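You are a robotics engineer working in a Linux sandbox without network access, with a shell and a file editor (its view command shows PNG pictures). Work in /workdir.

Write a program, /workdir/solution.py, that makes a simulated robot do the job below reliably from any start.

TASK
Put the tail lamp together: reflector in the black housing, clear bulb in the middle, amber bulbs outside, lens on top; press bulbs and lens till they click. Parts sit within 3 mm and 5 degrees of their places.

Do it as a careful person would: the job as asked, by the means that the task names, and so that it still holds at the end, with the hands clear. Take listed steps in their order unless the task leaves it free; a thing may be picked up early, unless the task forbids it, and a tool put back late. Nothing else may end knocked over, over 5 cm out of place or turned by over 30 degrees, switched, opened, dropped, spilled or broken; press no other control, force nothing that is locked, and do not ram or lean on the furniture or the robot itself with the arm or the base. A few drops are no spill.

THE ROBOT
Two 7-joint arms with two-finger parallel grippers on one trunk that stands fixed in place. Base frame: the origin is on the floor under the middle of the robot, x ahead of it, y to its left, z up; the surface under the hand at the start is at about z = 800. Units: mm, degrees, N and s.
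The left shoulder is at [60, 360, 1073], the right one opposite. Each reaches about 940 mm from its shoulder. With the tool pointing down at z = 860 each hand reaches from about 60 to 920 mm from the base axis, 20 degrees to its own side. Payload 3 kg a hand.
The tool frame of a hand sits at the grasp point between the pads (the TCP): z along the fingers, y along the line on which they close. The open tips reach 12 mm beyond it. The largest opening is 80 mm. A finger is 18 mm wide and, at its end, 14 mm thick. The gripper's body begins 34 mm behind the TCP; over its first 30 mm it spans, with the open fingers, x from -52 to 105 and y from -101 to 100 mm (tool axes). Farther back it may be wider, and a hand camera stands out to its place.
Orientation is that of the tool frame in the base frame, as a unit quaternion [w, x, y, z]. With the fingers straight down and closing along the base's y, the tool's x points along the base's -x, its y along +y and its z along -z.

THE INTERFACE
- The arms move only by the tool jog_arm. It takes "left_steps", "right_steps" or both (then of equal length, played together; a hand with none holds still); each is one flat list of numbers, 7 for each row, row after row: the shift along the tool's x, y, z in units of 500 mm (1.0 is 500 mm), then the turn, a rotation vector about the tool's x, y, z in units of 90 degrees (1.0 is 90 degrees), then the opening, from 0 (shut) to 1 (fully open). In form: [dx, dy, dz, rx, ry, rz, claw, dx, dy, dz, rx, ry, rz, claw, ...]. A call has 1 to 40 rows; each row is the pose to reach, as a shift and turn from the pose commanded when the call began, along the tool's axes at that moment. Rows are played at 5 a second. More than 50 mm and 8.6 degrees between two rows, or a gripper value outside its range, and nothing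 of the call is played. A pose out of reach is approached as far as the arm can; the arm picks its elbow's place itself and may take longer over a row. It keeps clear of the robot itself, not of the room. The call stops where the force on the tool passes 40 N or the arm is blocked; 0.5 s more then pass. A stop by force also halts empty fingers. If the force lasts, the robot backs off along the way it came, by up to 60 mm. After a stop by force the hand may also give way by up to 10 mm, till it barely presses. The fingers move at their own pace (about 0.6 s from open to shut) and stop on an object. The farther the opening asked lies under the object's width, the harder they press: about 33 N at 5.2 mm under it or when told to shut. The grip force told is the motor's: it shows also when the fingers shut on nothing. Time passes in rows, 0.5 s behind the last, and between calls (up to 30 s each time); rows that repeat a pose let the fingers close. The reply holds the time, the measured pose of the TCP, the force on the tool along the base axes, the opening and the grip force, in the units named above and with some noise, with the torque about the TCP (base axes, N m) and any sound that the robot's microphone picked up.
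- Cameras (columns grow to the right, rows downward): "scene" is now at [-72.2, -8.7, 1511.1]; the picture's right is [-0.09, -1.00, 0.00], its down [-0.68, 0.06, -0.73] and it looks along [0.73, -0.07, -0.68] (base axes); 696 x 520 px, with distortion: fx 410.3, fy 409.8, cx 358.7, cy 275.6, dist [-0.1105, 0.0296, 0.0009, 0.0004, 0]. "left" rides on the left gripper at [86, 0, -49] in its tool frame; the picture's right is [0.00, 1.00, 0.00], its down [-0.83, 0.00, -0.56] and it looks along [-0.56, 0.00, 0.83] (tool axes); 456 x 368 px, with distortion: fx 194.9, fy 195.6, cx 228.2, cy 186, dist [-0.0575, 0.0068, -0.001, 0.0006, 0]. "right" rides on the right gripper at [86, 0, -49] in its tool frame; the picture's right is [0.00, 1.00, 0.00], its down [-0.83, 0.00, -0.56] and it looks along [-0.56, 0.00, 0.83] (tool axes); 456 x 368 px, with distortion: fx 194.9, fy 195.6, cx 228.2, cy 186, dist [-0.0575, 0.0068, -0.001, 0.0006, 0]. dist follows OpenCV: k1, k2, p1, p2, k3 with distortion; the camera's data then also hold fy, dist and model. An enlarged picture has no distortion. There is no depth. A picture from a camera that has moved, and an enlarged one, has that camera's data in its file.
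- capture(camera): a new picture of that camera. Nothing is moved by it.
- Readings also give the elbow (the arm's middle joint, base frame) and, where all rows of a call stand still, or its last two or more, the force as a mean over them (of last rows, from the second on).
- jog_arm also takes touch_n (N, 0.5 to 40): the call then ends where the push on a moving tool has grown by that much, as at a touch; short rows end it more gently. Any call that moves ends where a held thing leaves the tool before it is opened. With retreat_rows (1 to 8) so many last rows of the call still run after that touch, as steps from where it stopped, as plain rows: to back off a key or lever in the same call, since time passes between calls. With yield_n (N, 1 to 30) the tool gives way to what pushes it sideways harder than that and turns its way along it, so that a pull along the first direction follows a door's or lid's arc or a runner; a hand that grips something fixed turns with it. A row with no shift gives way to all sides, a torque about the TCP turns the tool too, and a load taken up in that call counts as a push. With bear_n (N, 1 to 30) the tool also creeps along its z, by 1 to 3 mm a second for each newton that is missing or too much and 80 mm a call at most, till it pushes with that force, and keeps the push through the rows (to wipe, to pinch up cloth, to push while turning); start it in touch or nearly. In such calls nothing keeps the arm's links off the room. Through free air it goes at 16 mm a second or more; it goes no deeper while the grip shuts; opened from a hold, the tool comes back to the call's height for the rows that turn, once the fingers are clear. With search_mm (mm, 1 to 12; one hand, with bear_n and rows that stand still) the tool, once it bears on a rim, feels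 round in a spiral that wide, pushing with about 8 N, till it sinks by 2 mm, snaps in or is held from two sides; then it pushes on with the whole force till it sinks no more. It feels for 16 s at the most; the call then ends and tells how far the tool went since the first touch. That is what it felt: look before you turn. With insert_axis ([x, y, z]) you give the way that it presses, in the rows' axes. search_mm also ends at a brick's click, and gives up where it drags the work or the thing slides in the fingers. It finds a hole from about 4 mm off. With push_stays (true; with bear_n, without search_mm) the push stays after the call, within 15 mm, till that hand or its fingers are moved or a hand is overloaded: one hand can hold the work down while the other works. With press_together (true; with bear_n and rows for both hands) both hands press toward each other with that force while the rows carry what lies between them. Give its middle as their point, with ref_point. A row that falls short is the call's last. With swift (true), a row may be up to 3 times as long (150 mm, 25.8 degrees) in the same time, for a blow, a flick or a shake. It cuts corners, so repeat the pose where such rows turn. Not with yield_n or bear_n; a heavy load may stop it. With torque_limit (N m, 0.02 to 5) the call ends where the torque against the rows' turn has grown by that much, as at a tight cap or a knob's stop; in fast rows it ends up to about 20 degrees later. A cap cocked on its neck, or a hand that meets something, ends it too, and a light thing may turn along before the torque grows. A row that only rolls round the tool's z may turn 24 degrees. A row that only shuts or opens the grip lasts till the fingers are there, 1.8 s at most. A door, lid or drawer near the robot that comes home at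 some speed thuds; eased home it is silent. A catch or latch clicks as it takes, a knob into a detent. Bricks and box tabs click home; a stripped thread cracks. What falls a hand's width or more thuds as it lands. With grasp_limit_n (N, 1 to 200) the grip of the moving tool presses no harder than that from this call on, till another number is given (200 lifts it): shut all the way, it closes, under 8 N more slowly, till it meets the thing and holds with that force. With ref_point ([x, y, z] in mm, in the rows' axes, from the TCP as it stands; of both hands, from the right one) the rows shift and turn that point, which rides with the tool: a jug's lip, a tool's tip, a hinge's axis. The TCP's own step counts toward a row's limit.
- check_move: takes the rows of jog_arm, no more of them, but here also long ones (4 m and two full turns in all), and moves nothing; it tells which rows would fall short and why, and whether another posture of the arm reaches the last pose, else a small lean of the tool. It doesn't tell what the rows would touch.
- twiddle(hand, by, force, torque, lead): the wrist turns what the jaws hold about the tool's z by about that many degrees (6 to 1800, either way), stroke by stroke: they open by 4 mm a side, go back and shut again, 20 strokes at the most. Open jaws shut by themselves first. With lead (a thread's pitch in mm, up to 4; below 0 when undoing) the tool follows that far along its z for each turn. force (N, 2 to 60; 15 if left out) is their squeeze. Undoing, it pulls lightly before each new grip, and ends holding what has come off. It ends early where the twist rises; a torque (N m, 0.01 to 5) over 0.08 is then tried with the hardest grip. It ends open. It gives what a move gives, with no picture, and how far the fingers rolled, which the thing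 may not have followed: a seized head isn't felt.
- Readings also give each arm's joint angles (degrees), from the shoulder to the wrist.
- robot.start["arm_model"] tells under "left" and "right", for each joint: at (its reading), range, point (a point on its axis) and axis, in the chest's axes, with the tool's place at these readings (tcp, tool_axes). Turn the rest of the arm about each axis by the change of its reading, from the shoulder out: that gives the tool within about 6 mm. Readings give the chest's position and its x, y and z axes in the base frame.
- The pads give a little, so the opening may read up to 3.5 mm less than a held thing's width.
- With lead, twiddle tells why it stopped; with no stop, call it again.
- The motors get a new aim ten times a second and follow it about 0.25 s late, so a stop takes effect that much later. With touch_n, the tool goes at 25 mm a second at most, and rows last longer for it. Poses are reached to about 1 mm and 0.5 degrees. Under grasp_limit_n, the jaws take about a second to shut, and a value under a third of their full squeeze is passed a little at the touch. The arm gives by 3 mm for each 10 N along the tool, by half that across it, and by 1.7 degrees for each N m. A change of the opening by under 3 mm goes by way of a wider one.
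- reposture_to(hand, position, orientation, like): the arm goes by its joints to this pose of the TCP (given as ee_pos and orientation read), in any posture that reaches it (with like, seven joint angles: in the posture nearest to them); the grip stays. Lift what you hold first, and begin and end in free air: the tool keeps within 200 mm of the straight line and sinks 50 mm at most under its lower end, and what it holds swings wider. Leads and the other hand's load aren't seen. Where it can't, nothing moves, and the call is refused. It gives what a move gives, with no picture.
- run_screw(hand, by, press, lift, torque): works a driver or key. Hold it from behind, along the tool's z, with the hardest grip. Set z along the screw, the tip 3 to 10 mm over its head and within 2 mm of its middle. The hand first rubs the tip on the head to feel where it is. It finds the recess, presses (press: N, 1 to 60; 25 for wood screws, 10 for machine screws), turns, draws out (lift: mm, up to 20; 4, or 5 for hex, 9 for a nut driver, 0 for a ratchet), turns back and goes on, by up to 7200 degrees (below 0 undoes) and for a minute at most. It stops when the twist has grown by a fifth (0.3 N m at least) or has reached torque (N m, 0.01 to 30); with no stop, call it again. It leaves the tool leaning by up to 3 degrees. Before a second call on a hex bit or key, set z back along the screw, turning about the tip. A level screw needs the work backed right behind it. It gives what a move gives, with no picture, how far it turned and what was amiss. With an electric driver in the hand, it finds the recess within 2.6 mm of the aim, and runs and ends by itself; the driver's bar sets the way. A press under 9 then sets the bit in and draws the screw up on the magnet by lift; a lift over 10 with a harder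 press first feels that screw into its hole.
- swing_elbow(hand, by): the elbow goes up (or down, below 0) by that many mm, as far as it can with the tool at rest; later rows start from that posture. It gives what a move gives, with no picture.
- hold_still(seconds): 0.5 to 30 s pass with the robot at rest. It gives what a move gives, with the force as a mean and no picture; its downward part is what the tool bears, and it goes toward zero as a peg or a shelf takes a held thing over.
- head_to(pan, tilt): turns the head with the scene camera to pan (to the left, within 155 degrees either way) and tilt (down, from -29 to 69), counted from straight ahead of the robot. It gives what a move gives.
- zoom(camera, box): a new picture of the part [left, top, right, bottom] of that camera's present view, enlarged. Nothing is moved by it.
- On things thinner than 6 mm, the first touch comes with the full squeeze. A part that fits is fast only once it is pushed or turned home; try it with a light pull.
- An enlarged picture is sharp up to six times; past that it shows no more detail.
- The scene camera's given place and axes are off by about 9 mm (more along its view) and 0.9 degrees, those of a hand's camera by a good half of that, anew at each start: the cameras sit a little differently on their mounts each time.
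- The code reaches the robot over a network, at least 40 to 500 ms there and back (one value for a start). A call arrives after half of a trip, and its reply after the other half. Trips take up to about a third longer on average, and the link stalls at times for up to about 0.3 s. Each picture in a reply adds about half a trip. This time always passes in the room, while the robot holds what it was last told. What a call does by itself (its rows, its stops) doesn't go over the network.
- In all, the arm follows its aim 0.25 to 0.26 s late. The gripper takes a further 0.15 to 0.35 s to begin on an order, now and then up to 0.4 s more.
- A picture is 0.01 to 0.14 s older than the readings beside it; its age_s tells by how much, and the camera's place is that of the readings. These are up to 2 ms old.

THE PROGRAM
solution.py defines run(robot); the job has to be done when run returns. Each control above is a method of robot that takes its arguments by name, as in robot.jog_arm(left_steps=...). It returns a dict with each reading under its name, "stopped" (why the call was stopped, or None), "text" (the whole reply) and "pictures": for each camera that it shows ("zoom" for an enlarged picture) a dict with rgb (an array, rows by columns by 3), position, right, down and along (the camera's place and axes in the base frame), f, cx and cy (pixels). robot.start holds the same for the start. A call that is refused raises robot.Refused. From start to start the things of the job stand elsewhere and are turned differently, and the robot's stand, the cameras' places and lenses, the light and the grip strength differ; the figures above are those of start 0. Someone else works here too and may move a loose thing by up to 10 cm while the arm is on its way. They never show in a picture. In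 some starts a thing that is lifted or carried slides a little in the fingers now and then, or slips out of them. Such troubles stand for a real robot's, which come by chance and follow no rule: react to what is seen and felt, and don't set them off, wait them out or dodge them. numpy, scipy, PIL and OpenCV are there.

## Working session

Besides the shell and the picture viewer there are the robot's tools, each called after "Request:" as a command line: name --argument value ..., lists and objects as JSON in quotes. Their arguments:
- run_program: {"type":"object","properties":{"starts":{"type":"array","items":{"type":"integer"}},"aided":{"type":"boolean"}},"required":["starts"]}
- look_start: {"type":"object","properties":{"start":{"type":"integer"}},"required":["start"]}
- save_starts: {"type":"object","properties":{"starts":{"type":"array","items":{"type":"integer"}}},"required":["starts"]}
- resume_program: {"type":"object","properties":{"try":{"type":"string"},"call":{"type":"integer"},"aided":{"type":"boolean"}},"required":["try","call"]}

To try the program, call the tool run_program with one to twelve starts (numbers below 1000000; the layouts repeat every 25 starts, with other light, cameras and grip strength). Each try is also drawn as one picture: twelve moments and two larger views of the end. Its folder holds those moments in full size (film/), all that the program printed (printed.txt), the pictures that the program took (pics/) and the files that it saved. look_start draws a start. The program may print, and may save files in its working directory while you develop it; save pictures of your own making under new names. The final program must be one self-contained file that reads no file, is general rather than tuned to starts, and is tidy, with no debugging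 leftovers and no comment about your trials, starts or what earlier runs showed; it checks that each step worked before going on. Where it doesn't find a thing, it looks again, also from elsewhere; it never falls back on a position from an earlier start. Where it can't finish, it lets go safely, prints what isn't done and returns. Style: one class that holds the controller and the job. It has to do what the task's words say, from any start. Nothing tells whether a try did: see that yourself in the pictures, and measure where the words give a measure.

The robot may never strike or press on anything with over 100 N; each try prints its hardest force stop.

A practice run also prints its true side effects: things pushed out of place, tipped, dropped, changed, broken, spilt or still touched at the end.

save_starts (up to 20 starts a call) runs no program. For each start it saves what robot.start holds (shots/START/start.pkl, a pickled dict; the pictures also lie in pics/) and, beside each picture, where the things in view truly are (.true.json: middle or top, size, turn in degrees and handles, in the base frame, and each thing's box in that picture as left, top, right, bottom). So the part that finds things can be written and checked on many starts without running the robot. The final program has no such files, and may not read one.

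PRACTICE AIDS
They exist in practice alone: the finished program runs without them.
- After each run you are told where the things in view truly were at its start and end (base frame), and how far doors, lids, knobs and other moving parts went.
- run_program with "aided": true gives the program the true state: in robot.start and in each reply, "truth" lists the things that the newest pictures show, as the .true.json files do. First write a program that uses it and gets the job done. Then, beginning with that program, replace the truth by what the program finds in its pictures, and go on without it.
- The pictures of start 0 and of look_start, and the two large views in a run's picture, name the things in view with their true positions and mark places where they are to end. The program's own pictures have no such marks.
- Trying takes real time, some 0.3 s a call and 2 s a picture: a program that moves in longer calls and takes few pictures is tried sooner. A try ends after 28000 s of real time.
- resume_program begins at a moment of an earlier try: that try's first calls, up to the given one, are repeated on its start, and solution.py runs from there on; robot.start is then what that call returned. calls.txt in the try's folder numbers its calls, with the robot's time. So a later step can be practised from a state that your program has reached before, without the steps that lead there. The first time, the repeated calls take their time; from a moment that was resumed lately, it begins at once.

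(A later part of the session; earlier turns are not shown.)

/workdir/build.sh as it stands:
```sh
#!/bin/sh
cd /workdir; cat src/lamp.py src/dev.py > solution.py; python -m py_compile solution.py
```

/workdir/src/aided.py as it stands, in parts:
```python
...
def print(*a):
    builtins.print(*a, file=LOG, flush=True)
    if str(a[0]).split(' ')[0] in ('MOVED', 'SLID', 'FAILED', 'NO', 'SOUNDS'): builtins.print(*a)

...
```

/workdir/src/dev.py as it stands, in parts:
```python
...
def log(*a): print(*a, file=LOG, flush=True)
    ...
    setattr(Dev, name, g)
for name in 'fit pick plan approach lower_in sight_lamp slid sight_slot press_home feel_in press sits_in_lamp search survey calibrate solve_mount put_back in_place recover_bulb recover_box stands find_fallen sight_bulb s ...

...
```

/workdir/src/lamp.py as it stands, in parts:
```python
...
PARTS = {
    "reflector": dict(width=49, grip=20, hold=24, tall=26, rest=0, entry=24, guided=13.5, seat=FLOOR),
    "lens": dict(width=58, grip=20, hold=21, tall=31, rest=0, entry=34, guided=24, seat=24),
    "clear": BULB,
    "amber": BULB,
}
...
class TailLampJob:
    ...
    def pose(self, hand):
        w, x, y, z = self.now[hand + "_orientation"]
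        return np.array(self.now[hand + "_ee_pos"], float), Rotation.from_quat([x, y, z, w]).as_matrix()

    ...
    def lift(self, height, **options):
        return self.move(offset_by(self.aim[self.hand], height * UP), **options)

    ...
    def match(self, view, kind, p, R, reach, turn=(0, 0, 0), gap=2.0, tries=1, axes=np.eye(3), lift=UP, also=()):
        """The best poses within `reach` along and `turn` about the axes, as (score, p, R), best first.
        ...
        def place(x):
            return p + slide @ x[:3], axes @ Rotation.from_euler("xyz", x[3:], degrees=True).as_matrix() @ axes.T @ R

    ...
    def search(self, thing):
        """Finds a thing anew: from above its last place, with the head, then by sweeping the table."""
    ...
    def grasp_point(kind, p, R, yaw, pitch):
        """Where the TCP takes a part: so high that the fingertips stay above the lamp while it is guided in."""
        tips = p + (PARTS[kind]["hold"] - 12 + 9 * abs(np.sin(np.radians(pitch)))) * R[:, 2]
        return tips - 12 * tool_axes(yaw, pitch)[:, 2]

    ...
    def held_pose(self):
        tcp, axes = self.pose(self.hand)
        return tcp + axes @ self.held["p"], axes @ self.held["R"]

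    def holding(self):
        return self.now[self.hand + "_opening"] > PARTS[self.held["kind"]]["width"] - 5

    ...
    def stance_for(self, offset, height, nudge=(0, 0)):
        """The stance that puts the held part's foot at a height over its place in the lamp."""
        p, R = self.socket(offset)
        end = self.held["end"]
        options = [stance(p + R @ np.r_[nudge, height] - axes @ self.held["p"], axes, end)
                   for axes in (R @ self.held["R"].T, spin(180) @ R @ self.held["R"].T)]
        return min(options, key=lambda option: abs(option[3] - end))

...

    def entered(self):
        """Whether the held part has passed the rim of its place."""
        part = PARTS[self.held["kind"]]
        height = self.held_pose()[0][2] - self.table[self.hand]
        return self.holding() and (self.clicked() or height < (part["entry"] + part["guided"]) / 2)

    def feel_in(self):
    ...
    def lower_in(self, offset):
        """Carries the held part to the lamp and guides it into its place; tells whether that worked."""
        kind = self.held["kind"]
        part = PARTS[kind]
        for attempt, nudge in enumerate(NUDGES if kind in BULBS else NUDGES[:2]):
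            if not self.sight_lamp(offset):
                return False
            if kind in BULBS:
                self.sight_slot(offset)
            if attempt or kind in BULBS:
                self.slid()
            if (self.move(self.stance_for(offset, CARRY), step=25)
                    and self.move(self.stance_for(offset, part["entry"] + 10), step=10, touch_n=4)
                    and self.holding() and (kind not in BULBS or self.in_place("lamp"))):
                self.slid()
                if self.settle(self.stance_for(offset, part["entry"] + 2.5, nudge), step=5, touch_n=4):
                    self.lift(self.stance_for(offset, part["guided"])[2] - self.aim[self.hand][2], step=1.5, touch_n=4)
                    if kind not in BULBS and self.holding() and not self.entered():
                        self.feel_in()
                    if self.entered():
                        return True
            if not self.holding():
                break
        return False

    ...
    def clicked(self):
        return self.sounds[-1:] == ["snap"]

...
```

View /tmp/a.png

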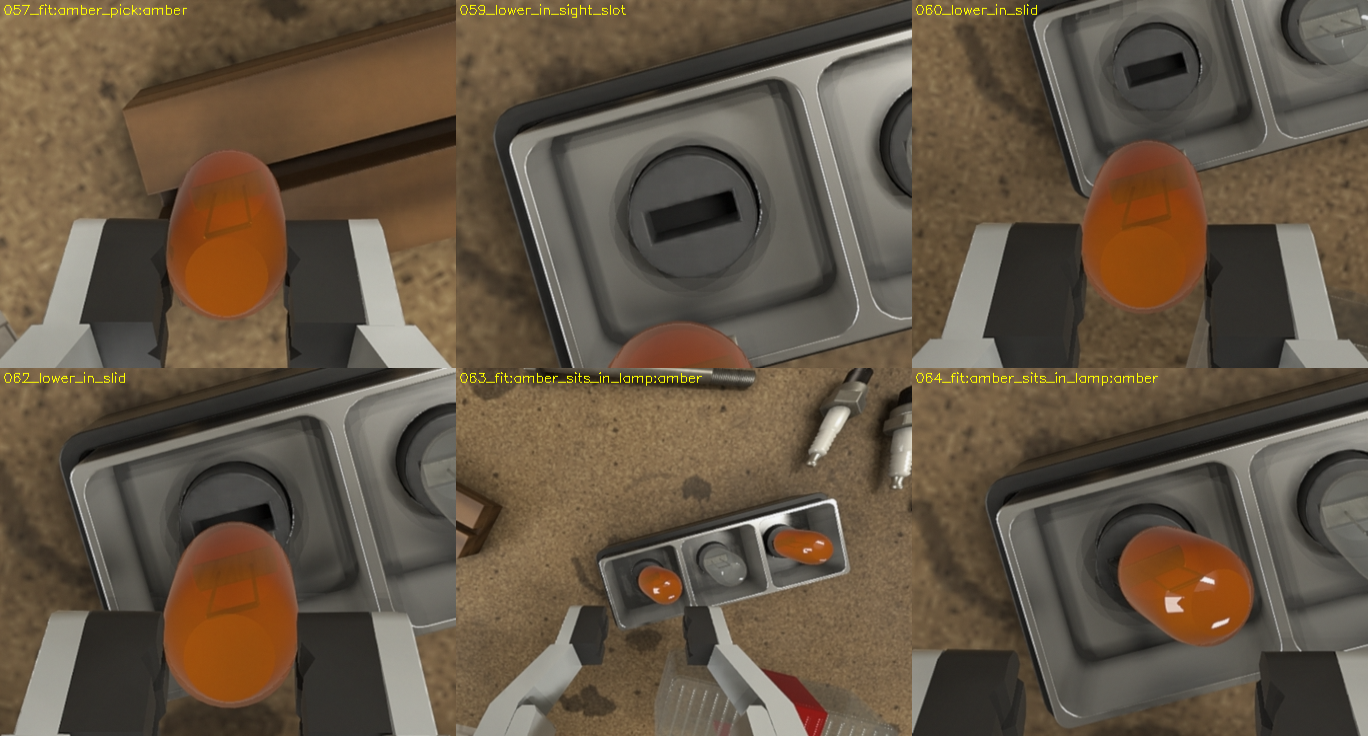

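```bash
cd /workdir && python - <<'EOF'
s=open('src/lamp.py').read()
def rep(a,b):
    global s
    assert s.count(a)==1,(s.count(a),a)
    s=s.replace(a,b)
rep('''    def entered(self):
        """Whether the held part has passed the rim of its place."""
        part = PARTS[self.held["kind"]]
        height = self.held_pose()[0][2] - self.table[self.hand]
        return self.holding() and (self.clicked() or height < (part["entry"] + part["guided"]) / 2)
''','''    def guided_height(self):
        """Height down to which the hand takes the held part's foot: lower if it has slid down in the fingers."""
        kind = self.held["kind"]
        spare = self.pose(self.hand)[0] - self.grasp_point(kind, *self.held_pose(), *self.aim[self.hand][3:5])
        return max(PARTS[kind]["seat"], PARTS[kind]["guided"] - max(0, spare[2]))

    def entered(self):
        """Whether the held part has passed the rim of its place."""
        part = PARTS[self.held["kind"]]
        height = self.held_pose()[0][2] - self.table[self.hand]
        return self.holding() and (self.clicked() or height < (part["entry"] + self.guided_height()) / 2)
''')
rep('''                    self.lift(self.stance_for(offset, part["guided"])[2] - self.aim[self.hand][2], step=1.5, touch_n=4)
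''','''                    down = self.stance_for(offset, self.guided_height())[2] - self.aim[self.hand][2]
                    self.lift(down, step=1.5, touch_n=4)
''')
open('src/lamp.py','w').write(s)
d=open('src/dev.py').read()
d=d.replace("sight_box reach_for transfer drag_lens'","sight_box reach_for transfer drag_lens guided_height'")
open('src/dev.py','w').write(d)
EOF
./build.sh; awk '/^> recover_bulb/{f=1} /^< recover_bulb/{f=0} f' runs/041_start431/log.txt | grep -v "match \|pic \|sight_bulb" | cut -c1-175 | sed -n '/> transfer/,/< transfer/p' | head -50
```

```text
> transfer (amber [ 751.78 -105.31  849.06   79.39    0.      0.  ] [646.19  92.3  821.87  37.65   0.     0.  ] 20)
    300.9 r  [378.6, -396.0, 1088.7] F [-0.3, 0.4, 0.4] M [-0.01, 0.02, -0.02] op 36.0 0.0 q47 154.5 2.3   
    304.5 r  [750.0, -102.8, 900.4] F [-0.1, -0.9, 0.4] M [0.02, -0.01, -0.01] op 36.0 0.0 q47 77.6 -60.2   
    306.8 r {'touch_n': 3} [752.9, -108.4, 863.6] F [0.4, -0.8, -0.3] M [0.01, -0.03, 0.01] op 36.0 0.1 q47 78.0 -61.6   
    308.6 r {'touch_n': 3} [753.0, -109.3, 847.5] F [1.4, -0.4, -0.2] M [0.04, 0.03, -0.01] op 36.0 0.0 q47 78.0 -61.6   
    309.6 r {'touch_n': 3} [751.9, -106.8, 848.4] F [-0.1, 0.6, 0.1] M [0.02, -0.01, -0.01] op 36.0 0.0 q47 78.2 -61.1   
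    310.7 r {'touch_n': 3} [752.0, -105.5, 848.3] F [0.0, 1.4, 0.6] M [0.01, 0.01, 0.05] op 36.0 0.1 q47 78.0 -61.0   
    312.5 r {'grasp_limit_n': 15} [752.2, -105.7, 849.0] F [-0.2, -0.3, 0.0] M [-0.03, 0.01, -0.01] op 20.1 14.1 q47 78.0 -61.0   
    314.9 r  [751.5, -105.1, 909.4] F [0.2, -0.6, -0.2] M [0.0, 0.01, -0.01] op 20.0 12.9 q47 77.8 -60.7   
    318.1 r  [646.0, 93.1, 899.1] F [0.5, 0.3, -0.3] M [-0.02, -0.02, -0.03] op 20.0 13.1 q47 76.1 -3.9   
    321.1 r {'touch_n': 3} [646.9, 91.8, 847.7] F [-0.4, -1.0, 0.8] M [-0.03, 0.01, 0.04] op 20.0 13.6 q47 76.5 -4.0   
    323.5 r {'touch_n': 1.5} [645.4, 91.9, 840.2] F [-0.3, -0.5, 0.5] M [0.04, 0.03, -0.01] op 20.0 12.9 q47 76.9 -4.0 stopped in row 9 (right hand): the force  
    324.7 r  [645.4, 91.9, 840.1] F [-0.4, 0.0, -0.1] M [-0.01, 0.02, 0.01] op 25.0 0.0 q47 76.9 -4.0   
    325.9 r  [645.4, 91.9, 840.1] F [-0.5, -0.2, 0.5] M [0.0, 0.0, -0.03] op 33.9 0.1 q47 76.9 -4.0   
    328.2 r  [645.7, 89.6, 939.2] F [-0.2, 0.4, -1.2] M [-0.02, -0.01, -0.02] op 33.9 0.1 q47 76.1 -3.3   
< transfer [645.4  91.9 840.2]
> transfer (amber [702.66  44.3  816.8   67.87   0.     0.  ] [ 654.31 -149.82  854.87  153.63  -90.      0.  ] 20)
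    374.4 r  [662.5, -234.8, 972.1] F [-0.7, 0.3, 0.1] M [-0.02, 0.01, -0.04] op 35.8 0.1 q47 106.3 -64.1   
    377.0 r  [700.4, 45.8, 899.3] F [0.4, 0.6, -0.8] M [-0.01, -0.02, -0.01] op 35.8 0.0 q47 69.4 -37.0   
    380.5 r {'touch_n': 3} [702.8, 42.5, 835.3] F [0.0, 1.0, 0.7] M [0.01, -0.02, 0.02] op 35.8 0.1 q47 69.4 -37.3   
    381.9 r {'touch_n': 3} [703.4, 43.1, 830.3] F [0.9, 0.0, 0.2] M [0.01, 0.0, 0.0] op 35.7 0.2 q47 69.0 -37.2 stopped in row 4 (right hand): the force  
    382.9 r  [703.4, 43.1, 830.3] F [0.1, 0.3, 0.6] M [0.01, -0.02, 0.01] op 35.9 0.0 q47 69.0 -37.2   
    384.9 r {'grasp_limit_n': 15} [702.6, 42.5, 831.5] F [-0.3, -0.4, 2.5] M [-0.03, 0.03, -0.03] op 0.0 0.0 q47 69.5 -37.2   
    386.1 r  [702.7, 42.6, 830.3] F [-1.0, 0.1, -0.2] M [0.01, 0.0, 0.0] op 25.0 0.1 q47 69.5 -37.2   
    387.2 r  [702.7, 42.6, 830.3] F [-0.1, -1.1, 0.3] M [0.0, 0.0, 0.03] op 34.3 0.1 q47 69.5 -37.2   
    389.6 r  [702.8, 42.9, 940.6] F [-0.3, 1.2, 0.3] M [0.02, -0.01, 0.0] op 34.3 0.0 q47 67.8 -36.8   
< transfer [702.6  42.5 831.5]
> transfer (amber [704.26  43.82 814.91 159.45   0.     0.  ] [646.19  92.3  821.87 127.65   0.     0.  ] 41)
    431.4 r  [706.3, 48.8, 901.4] F [-0.2, 0.1, -0.9] M [-0.02, 0.0, 0.04] op 57.0 0.0 q47 54.8 -46.9   
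    434.4 r  [704.3, 42.2, 900.9] F [0.2, 0.7, 0.5] M [0.04, 0.03, -0.02] op 57.0 0.0 q47 68.1 -122.6   
    438.1 r {'touch_n': 3} [703.0, 45.6, 829.9] F [-0.1, -0.8, -0.2] M [-0.01, -0.02, 0.01] op 57.0 0.0 q47 68.3 -121.6   
    439.9 r {'touch_n': 3} [704.3, 44.1, 815.4] F [0.0, -0.1, 0.0] M [0.01, -0.01, -0.03] op 57.0 0.0 q47 67.8 -121.6   
    441.5 r {'grasp_limit_n': 15} [704.3, 44.1, 815.4] F [0.6, 0.1, 0.5] M [0.0, 0.03, 0.03] op 40.6 13.2 q47 67.8 -121.6   
    443.9 r  [704.6, 44.7, 875.3] F [0.1, -0.4, 0.1] M [-0.01, 0.01, -0.01] op 40.6 13.2 q47 68.4 -121.8   
    445.1 r  [705.2, 44.2, 899.7] F [0.2, 0.0, -0.3] M [0.02, -0.02, 0.01] op 40.6 14.6 q47 67.9 -122.0   
    447.0 r  [645.2, 94.1, 898.7] F [0.1, -0.4, 0.2] M [0.01, 0.02, 0.02] op 40.6 13.8 q47 76.9 -87.2   
    449.9 r {'touch_n': 3} [647.1, 90.6, 848.6] F [0.6, -0.2, 0.0] M [0.0, 0.0, -0.01] op 40.6 13.2 q47 76.7 -86.5   
    454.3 r {'touch_n': 1.5} [646.5, 91.1, 830.1] F [0.3, 0.2, -0.3] M [-0.01, 0.02, 0.02] op 40.6 13.7 q47 76.3 -86.2   
    458.1 r {'touch_n': 1.5} [647.3, 90.0, 815.7] F [0.1, -1.0, -0.5] M [0.03, 0.02, 0.01] op 40.6 13.3 q47 76.0 -86.1 stopped in row 16 (right hand): the forc  
    459.9 r  [647.3, 90.1, 815.7] F [0.0, 0.2, 0.2] M [0.01, -0.01, -0.01] op 48.5 0.1 q47 76.0 -86.1   
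    461.2 r  [647.3, 90.2, 815.7] F [0.6, 0.4, -0.1] M [-0.03, -0.01, 0.01] op 54.6 0.1 q47 75.9 -86.1   
    463.8 r  [647.0, 90.5, 939.8] F [0.5, -0.2, -0.1] M [0.04, -0.05, 0.01] op 54.6 0.0 q47 75.0 -86.4   
< transfer [647.3  90.  815.7]
> transfer (amber [643.9   85.32 818.23  40.44   0.     0.  ] [ 654.01 -150.04  854.87  153.62  -90.      0.  ] 20)
    506.6 r  [655.6, -238.3, 974.7] F [-0.1, -0.1, 0.9] M [0.03, 0.03, 0.0] op 35.6 0.1 q47 109.0 -66.7   
    509.4 r  [651.2, 87.1, 902.9] F [0.0, 0.2, -0.1] M [-0.01, 0.02, -0.02] op 35.6 0.1 q47 75.6 -4.9   
    513.0 r {'touch_n': 3} [639.1, 85.9, 830.8] F [-0.9, -0.3, 0.3] M [0.01, 0.0, 0.02] op 35.6 0.0 q47 79.8 -5.7   
    514.8 r {'touch_n': 3} [640.8, 84.7, 815.6] F [-0.5, -0.5, -0.1] M [0.0, 0.01, 0.02] op 35.6 0.0 q47 79.3 -5.8   
    515.9 r {'touch_n': 3} [642.9, 84.7, 817.2] F [-0.3, -0.6, -0.3] M [0.04, -0.02, -0.01] op 35.6 0.1 q47 79.2 -5.7   
    516.9 r {'touch_n': 3} [644.0, 85.7, 817.0] F [0.3, 0.7, -0.2] M [0.02, -0.02, -0.02] op 35.6 0.1 q47 78.2 -6.3   
```

Request:
run_program --starts '[431,427,403,412,419,416]' --aided true

```text
start 431: the program ran to its end; ended at 326 s after 241 calls; force stops 0; side effects: none; picture: runs/042_start431/film.png
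truly, at the start (base frame, mm): tail lamp housing middle [770.0, -144.0, 812.0], turned -60.0 degrees; lamp reflector middle [648.0, 93.0, 813.0], turned -87.0 degrees; amber bulb middle [764.0, 88.0, 830.0], turned -105.0 degrees; clear bulb middle [752.0, 45.0, 830.0], turned -105.0 degrees; amber bulb middle [775.0, 130.0, 830.0], turned -105.0 degrees; tail lamp lens middle [660.0, -214.0, 815.0], turned -90.0 degrees; bulb block middle [764.0, 88.0, 809.0], turned -105.0 degrees; long engine bolt middle [889.0, -60.0, 808.0], turned -80.0 degrees
truly, at the end (base frame, mm): tail lamp housing middle [772.0, -140.0, 812.0], turned -61.0 degrees; lamp reflector middle [772.0, -140.0, 821.0], turned -61.0 degrees; amber bulb middle [796.0, -184.0, 829.0], turned -61.0 degrees; clear bulb middle [772.0, -140.0, 829.0], turned -62.0 degrees; amber bulb middle [748.0, -96.0, 829.0], turned -60.0 degrees; tail lamp lens middle [772.0, -140.0, 840.0], turned -61.0 degrees
truly, parts that move: battery pack latch turns from 0 (shut) to 14 (open) degrees: -0 at the start, -0 to -0 on the way, -0 at the end; vice jaw slides from 0 (shut) to 60 (open) mm: 36 at the start, 36 to 36 on the way, 36 at the end; vice handle turns from 0 (shut) to 5400 (open) degrees: 3240 at the start, 3240 to 3240 on the way, 3240 at the end; contact arm of the spark plug tester turns from 0 (shut) to 108 (open) degrees: 108 at the start, 108 to 108 on the way, 108 at the end
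The tail lamp is together.
['slid amber'] t=326 cpu=49 pics=74

start 427: the program ran to its end; ended at 322 s after 232 calls; force stops 0; side effects: none; picture: runs/042_start427/film.png
truly, at the start (base frame, mm): tail lamp housing middle [752.0, -152.0, 812.0], turned -87.0 degrees; lamp reflector middle [605.0, 31.0, 813.0], turned -72.0 degrees; amber bulb middle [803.0, 67.0, 830.0], turned -94.0 degrees; clear bulb middle [801.0, 23.0, 830.0], turned -94.0 degrees; amber bulb middle [806.0, 111.0, 830.0], turned -94.0 degrees; tail lamp lens middle [671.0, -322.0, 815.0], turned 166.0 degrees; new spark plug middle [840.0, -303.0, 810.0], turned -82.0 degrees; used spark plug middle [840.0, -251.0, 810.0], turned -102.0 degrees; blue rag middle [866.0, -392.0, 803.0], its own corners [[794.0, -336.0, 803.0], [814.0, -464.0, 803.0], [940.0, -448.0, 805.0], [921.0, -320.0, 804.0]], 100% lying open; long engine bolt middle [839.0, -110.0, 808.0], turned -80.0 degrees; battery pack latch middle [845.0, -500.0, 831.0], turned to -0.0 degrees (shut 0.0, open 14.0); bulb block middle [803.0, 67.0, 809.0], turned -94.0 degrees; wire brush middle [930.0, -200.0, 820.0], turned -87.0 degrees; battery pack middle [900.0, -500.0, 822.0], turned -90.0 degrees
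truly, at the end (base frame, mm): tail lamp housing middle [753.0, -153.0, 812.0], turned -87.0 degrees; lamp reflector middle [753.0, -153.0, 821.0], turned -87.0 degrees; amber bulb middle [755.0, -202.0, 829.0], turned -87.0 degrees; clear bulb middle [753.0, -153.0, 829.0], turned -87.0 degrees; amber bulb middle [750.0, -103.0, 829.0], turned -86.0 degrees; tail lamp lens middle [753.0, -153.0, 840.0], turned 93.0 degrees
truly, parts that move: battery pack latch turns from 0 (shut) to 14 (open) degrees: -0 at the start, -0 to -0 on the way, -0 at the end; spark plug tester button slides from 0 (shut) to 3 (open) mm: -0 at the start, -0 to -0 on the way, -0 at the end; vice jaw slides from 0 (shut) to 60 (open) mm: 36 at the start, 36 to 36 on the way, 36 at the end; vice handle turns from 0 (shut) to 5400 (open) degrees: 3240 at the start, 3240 to 3240 on the way, 3240 at the end; contact arm of the spark plug tester turns from 0 (shut) to 108 (open) degrees: 108 at the start, 108 to 108 on the way, 108 at the end
The tail lamp is together.
['slid reflector', 'feel reflector', 'slid lens'] t=322 cpu=49 pics=70

start 403: the program ran to its end; ended at 293 s after 206 calls; force stops 0; side effects: none; picture: runs/042_start403/film.png
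truly, at the start (base frame, mm): tail lamp housing middle [756.0, -69.0, 812.0], turned -101.0 degrees; lamp reflector middle [636.0, 86.0, 813.0], turned -85.0 degrees; amber bulb middle [817.0, 103.0, 830.0], turned -76.0 degrees; clear bulb middle [828.0, 60.0, 830.0], turned -76.0 degrees; amber bulb middle [806.0, 146.0, 830.0], turned -76.0 degrees; tail lamp lens middle [655.0, -141.0, 815.0], turned -96.0 degrees; bulb block middle [817.0, 103.0, 809.0], turned -76.0 degrees; new spark plug middle [890.0, -253.0, 810.0], turned -82.0 degrees; used spark plug middle [890.0, -201.0, 810.0], turned -102.0 degrees; blue rag middle [916.0, -342.0, 803.0], its own corners [[844.0, -286.0, 803.0], [864.0, -414.0, 803.0], [990.0, -398.0, 805.0], [971.0, -270.0, 804.0]], 100% lying open; battery pack latch middle [894.0, -450.0, 831.0], turned to -0.0 degrees (shut 0.0, open 14.0); long engine bolt middle [889.0, -60.0, 808.0], turned -80.0 degrees
truly, at the end (base frame, mm): tail lamp housing middle [756.0, -69.0, 812.0], turned -101.0 degrees; lamp reflector middle [755.0, -68.0, 821.0], turned -101.0 degrees; amber bulb middle [746.0, -118.0, 829.0], turned -101.0 degrees; clear bulb middle [756.0, -69.0, 829.0], turned -101.0 degrees; amber bulb middle [765.0, -19.0, 829.0], turned -101.0 degrees; tail lamp lens middle [756.0, -69.0, 840.0], turned -101.0 degrees
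truly, parts that move: battery pack latch turns from 0 (shut) to 14 (open) degrees: -0 at the start, -0 to -0 on the way, -0 at the end; spark plug tester button slides from 0 (shut) to 3 (open) mm: -0 at the start, -0 to -0 on the way, -0 at the end; vice jaw slides from 0 (shut) to 60 (open) mm: 36 at the start, 36 to 36 on the way, 36 at the end; vice handle turns from 0 (shut) to 5400 (open) degrees: 3240 at the start, 3240 to 3240 on the way, 3240 at the end; contact arm of the spark plug tester turns from 0 (shut) to 108 (open) degrees: 108 at the start, 108 to 108 on the way, 108 at the end
The tail lamp is together.
[] t=293 cpu=49 pics=70

start 412: the program ran to its end; ended at 280 s after 201 calls; force stops 0; side effects: none; picture: runs/042_start412/film.png
truly, at the start (base frame, mm): tail lamp housing middle [731.0, -150.0, 812.0], turned 73.0 degrees; lamp reflector middle [647.0, 31.0, 813.0], turned -95.0 degrees; amber bulb middle [740.0, 38.0, 830.0], turned -95.0 degrees; clear bulb middle [736.0, -6.0, 830.0], turned -95.0 degrees; amber bulb middle [744.0, 82.0, 830.0], turned -95.0 degrees; tail lamp lens middle [605.0, -242.0, 815.0], turned 71.0 degrees; bulb block middle [740.0, 38.0, 809.0], turned -95.0 degrees; new spark plug middle [840.0, -303.0, 810.0], turned -82.0 degrees; used spark plug middle [840.0, -251.0, 810.0], turned -102.0 degrees
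truly, at the end (base frame, mm): tail lamp housing middle [732.0, -150.0, 812.0], turned 72.0 degrees; lamp reflector middle [732.0, -149.0, 821.0], turned -108.0 degrees; amber bulb middle [717.0, -197.0, 829.0], turned -108.0 degrees; clear bulb middle [732.0, -150.0, 829.0], turned -106.0 degrees; amber bulb middle [747.0, -102.0, 829.0], turned -109.0 degrees; tail lamp lens middle [732.0, -150.0, 840.0], turned 73.0 degrees
truly, parts that move: battery pack latch turns from 0 (shut) to 14 (open) degrees: -0 at the start, -0 to -0 on the way, -0 at the end; vice jaw slides from 0 (shut) to 60 (open) mm: 36 at the start, 36 to 36 on the way, 36 at the end; vice handle turns from 0 (shut) to 5400 (open) degrees: 3240 at the start, 3240 to 3240 on the way, 3240 at the end; contact arm of the spark plug tester turns from 0 (shut) to 108 (open) degrees: 108 at the start, 108 to 108 on the way, 108 at the end
The tail lamp is together.
['slid reflector', 'slid amber'] t=280 cpu=42 pics=62

start 419: the program ran to its end; ended at 341 s after 230 calls; force stops 0; side effects: none; picture: runs/042_start419/film.png
truly, at the start (base frame, mm): tail lamp housing middle [754.0, -105.0, 812.0], turned -102.0 degrees; lamp reflector middle [644.0, 70.0, 813.0], turned -76.0 degrees; amber bulb middle [752.0, 77.0, 830.0], turned -104.0 degrees; clear bulb middle [741.0, 34.0, 830.0], turned -104.0 degrees; amber bulb middle [763.0, 119.0, 830.0], turned -104.0 degrees; tail lamp lens middle [642.0, -114.0, 815.0], turned -86.0 degrees; new spark plug middle [890.0, -253.0, 810.0], turned -82.0 degrees; used spark plug middle [890.0, -201.0, 810.0], turned -102.0 degrees; blue rag middle [916.0, -342.0, 803.0], its own corners [[844.0, -286.0, 803.0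], [864.0, -414.0, 803.0], [990.0, -398.0, 805.0], [971.0, -270.0, 804.0]], 100% lying open; long engine bolt middle [889.0, -60.0, 808.0], turned -80.0 degrees; bulb block middle [752.0, 77.0, 809.0], turned -104.0 degrees; battery pack latch middle [894.0, -450.0, 831.0], turned to -0.0 degrees (shut 0.0, open 14.0); wire brush middle [980.0, -150.0, 820.0], turned -87.0 degrees
truly, at the end (base frame, mm): tail lamp housing middle [754.0, -108.0, 812.0], turned -101.0 degrees; lamp reflector middle [754.0, -109.0, 821.0], turned -101.0 degrees; amber bulb middle [745.0, -157.0, 829.0], turned -103.0 degrees; clear bulb middle [754.0, -108.0, 829.0], turned -102.0 degrees; amber bulb middle [764.0, -59.0, 829.0], turned -102.0 degrees; tail lamp lens middle [754.0, -108.0, 840.0], turned -101.0 degrees
truly, parts that move: battery pack latch turns from 0 (shut) to 14 (open) degrees: -0 at the start, -0 to -0 on the way, -0 at the end; spark plug tester button slides from 0 (shut) to 3 (open) mm: -0 at the start, -0 to -0 on the way, -0 at the end; vice jaw slides from 0 (shut) to 60 (open) mm: 36 at the start, 36 to 36 on the way, 36 at the end; vice handle turns from 0 (shut) to 5400 (open) degrees: 3240 at the start, 3240 to 3240 on the way, 3240 at the end; contact arm of the spark plug tester turns from 0 (shut) to 108 (open) degrees: 108 at the start, 108 to 108 on the way, 108 at the end
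The tail lamp is together.
['slid clear'] t=341 cpu=49 pics=70

start 416: the program ran to its end; ended at 350 s after 215 calls; force stops 0; side effects: none; picture: runs/042_start416/film.png
truly, at the start (base frame, mm): tail lamp housing middle [734.0, -81.0, 812.0], turned -90.0 degrees; lamp reflector middle [607.0, -13.0, 813.0], turned -173.0 degrees; amber bulb middle [782.0, 102.0, 830.0], turned -75.0 degrees; clear bulb middle [793.0, 60.0, 830.0], turned -75.0 degrees; amber bulb middle [771.0, 145.0, 830.0], turned -75.0 degrees; tail lamp lens middle [635.0, -200.0, 815.0], turned 78.0 degrees; bulb block middle [782.0, 102.0, 809.0], turned -75.0 degrees
truly, at the end (base frame, mm): tail lamp housing middle [735.0, -80.0, 812.0], turned -90.0 degrees; lamp reflector middle [735.0, -80.0, 821.0], turned -90.0 degrees; amber bulb middle [735.0, -130.0, 829.0], turned -91.0 degrees; clear bulb middle [735.0, -80.0, 829.0], turned -90.0 degrees; amber bulb middle [735.0, -30.0, 829.0], turned -90.0 degrees; tail lamp lens middle [735.0, -80.0, 840.0], turned 91.0 degrees
truly, parts that move: battery pack latch turns from 0 (shut) to 14 (open) degrees: -0 at the start, -0 to -0 on the way, -0 at the end; contact arm of the spark plug tester turns from 0 (shut) to 108 (open) degrees: 108 at the start, 108 to 108 on the way, 108 at the end; vice jaw slides from 0 (shut) to 60 (open) mm: 36 at the start, 36 to 36 on the way, 36 at the end; vice handle turns from 0 (shut) to 5400 (open) degrees: 3240 at the start, 3240 to 3240 on the way, 3240 at the end
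The tail lamp is together.
['slid reflector'] t=350 cpu=48 pics=70
```

```bash
cd /workdir && for s in 431 427 412 419 416; do echo "== $s"; python - $s <<'EOF'
import sys,re
L=open(f'runs/042_start{sys.argv[1]}/log.txt').read().split('\n')
slid=False; kind=None
for i,l in enumerate(L):
    if l.startswith('> fit'): kind=l[6:]; slid=False
    if l.startswith('< slid True'): slid=True
    if l.startswith('< lower_in'):
        gh=[x for x in L[i-12:i] if x.startswith('< guided')]
        mv=[x for x in L[i-12:i] if re.match(r'    \d',x)][-1]
        nx=[x for x in L[i:i+4] if re.match(r'    \d',x)][0]
        print(kind,'SLID' if slid else '',gh[-1][16:],re.sub(r' M \[.*?\]| q47 \S+ \S+|\{.*?\}','',mv)[10:110],'| open F',re.search(r'F (\[.*?\])',nx).group(1))
EOF
done
```

```text
== 431
(reflector 0)  13.50   [770.7, -145.0, 836.7] F [-0.2, -0.1, 0.6] op 48.5 18.2    | open F [-0.4, -0.3, 0.5]
(clear 0)  11.50 r  [766.4, -144.7, 850.6] F [-0.6, 0.1, -0.6] op 19.0 13.4    | open F [-0.2, 1.0, -0.4]
(amber -50)  12.30 r  [789.7, -187.4, 850.1] F [0.0, 0.3, -0.2] op 18.7 13.5    | open F [-0.6, -1.1, -0.2]
(amber 50) SLID 11.27 l  [741.9, -100.2, 852.3] F [-1.2, 0.0, 0.5] op 18.5 13.8    | open F [0.3, 0.1, 0.4]
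(lens 0)  24 r  [772.5, -141.2, 846.6] F [0.5, -0.1, 1.7] op 57.8 18.9    | open F [-0.2, -0.6, 2.5]
== 427
(reflector 0) SLID 8.00   [752.9, -153.5, 839.9] F [1.0, -0.8, 2.2] op 47.8 20.7    | open F [-1.2, 0.1, -0.4]
(clear 0)  12.30 r  [747.9, -153.3, 849.5] F [-0.6, -0.4, -0.1] op 19.1 12.4    | open F [0.1, 0.3, -0.9]
(amber -50)  12.30 r  [748.9, -204.3, 849.9] F [0.1, -0.8, 0.3] op 19.1 13.3    | open F [-0.4, 0.6, 0.1]
(amber 50)  12.30 l  [746.5, -104.1, 850.6] F [0.6, -0.3, 1.0] op 19.0 13.2    | open F [-0.4, -0.5, -0.5]
(lens 0) SLID 24 r  [752.7, -151.9, 845.8] F [-1.0, 0.0, 0.3] op 57.8 22.0 stopped in row 10 (right hand): the forc   | open F [0.3, 0.3, 2.0]
== 412
(reflector 0) SLID 10.53   [730.7, -148.9, 836.2] F [-0.4, -0.1, 1.7] op 48.2 18.3    | open F [0.1, 0.1, 0.5]
(clear 0)  11.90 r  [726.2, -148.8, 848.7] F [0.6, -0.5, 1.2] op 19.1 14.1    | open F [0.4, -0.6, 2.6]
(amber -50) SLID 8.13 r  [712.1, -195.9, 848.8] F [-0.5, -0.4, -0.6] op 18.6 13.3    | open F [-0.6, -0.5, -0.3]
(amber 50)  11.90 r  [741.5, -101.9, 848.8] F [0.4, 0.8, 0.0] op 19.0 13.8    | open F [0.2, -0.2, 1.3]
(lens 0)  24 r  [731.8, -149.5, 844.1] F [0.0, 1.1, 1.9] op 58.0 18.6    | open F [-0.5, 0.3, 3.4]
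== 419
(reflector 0)  13.00   [754.7, -104.6, 837.9] F [0.0, -0.4, -0.6] op 48.3 17.6    | open F [-0.3, 0.6, 0.2]
(clear 0) SLID 10.60 r  [749.3, -105.3, 848.8] F [-0.6, -0.2, 2.0] op 18.8 14.5    | open F [1.0, -0.1, 2.8]
(amber -50)  12.30 r  [739.9, -155.8, 849.2] F [1.4, 0.1, 0.6] op 19.1 13.6    | open F [0.9, 0.6, -0.1]
(amber 50)  12.30 l  [760.9, -57.0, 849.3] F [0.0, -0.4, 0.5] op 19.1 13.8    | open F [0.0, 0.4, 0.7]
(lens 0)  24 r  [754.7, -108.4, 845.0] F [-0.6, -0.3, -1.1] op 58.1 18.1 stopped in row 10 (right hand): the forc | open F [0.3, 0.2, -0.9]
== 416
(reflector 0) SLID 10.96   [734.5, -81.4, 838.3] F [0.6, -0.4, 0.3] op 48.2 21.0    | open F [-0.4, 1.3, -0.3]
(clear 0)  12.30 r  [728.9, -80.6, 850.2] F [0.2, -0.8, -0.8] op 19.3 13.8    | open F [-1.0, -0.4, -0.5]
(amber -50)  12.10 r  [727.3, -129.4, 849.6] F [-0.1, 1.0, 0.0] op 19.0 13.2    | open F [0.6, -0.7, 0.0]
(amber 50)  12.30 l  [729.9, -30.0, 850.3] F [0.2, 0.6, -0.3] op 19.3 12.7    | open F [-0.1, -0.4, 0.1]
(lens 0)  24 r  [734.6, -80.2, 846.1] F [0.4, -0.7, 2.9] op 57.9 17.6    | open F [-0.5, 0.2, 4.2]
```

```bash
cd /workdir && sed -i 's/PARTS\[kind\]\["guided"\] - max(0, spare\[2\]))/PARTS[kind]["guided"] - max(0, spare[2] - 1))/' src/lamp.py && grep -n "spare" src/lamp.py && cp src/lamp.py src/lamp_v8.py && cp src/lamp.py solution.py && python -m py_compile solution.py && grep -n "open(\|truth\|pickle\|print(" solution.py; md5sum solution.py
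```

```text
927:        spare = self.pose(self.hand)[0] - self.grasp_point(kind, *self.held_pose(), *self.aim[self.hand][3:5])
928:        return max(PARTS[kind]["seat"], PARTS[kind]["guided"] - max(0, spare[2] - 1))
1059:            print(f"Stopped: {trouble}. Not fitted:", ", ".join(named(kind) for kind, _ in steps[len(self.fitted):]))
1065:            print("The tail lamp is together.")
b1cf49c9e2ff068b282c5990dbceb2ed  solution.py
```

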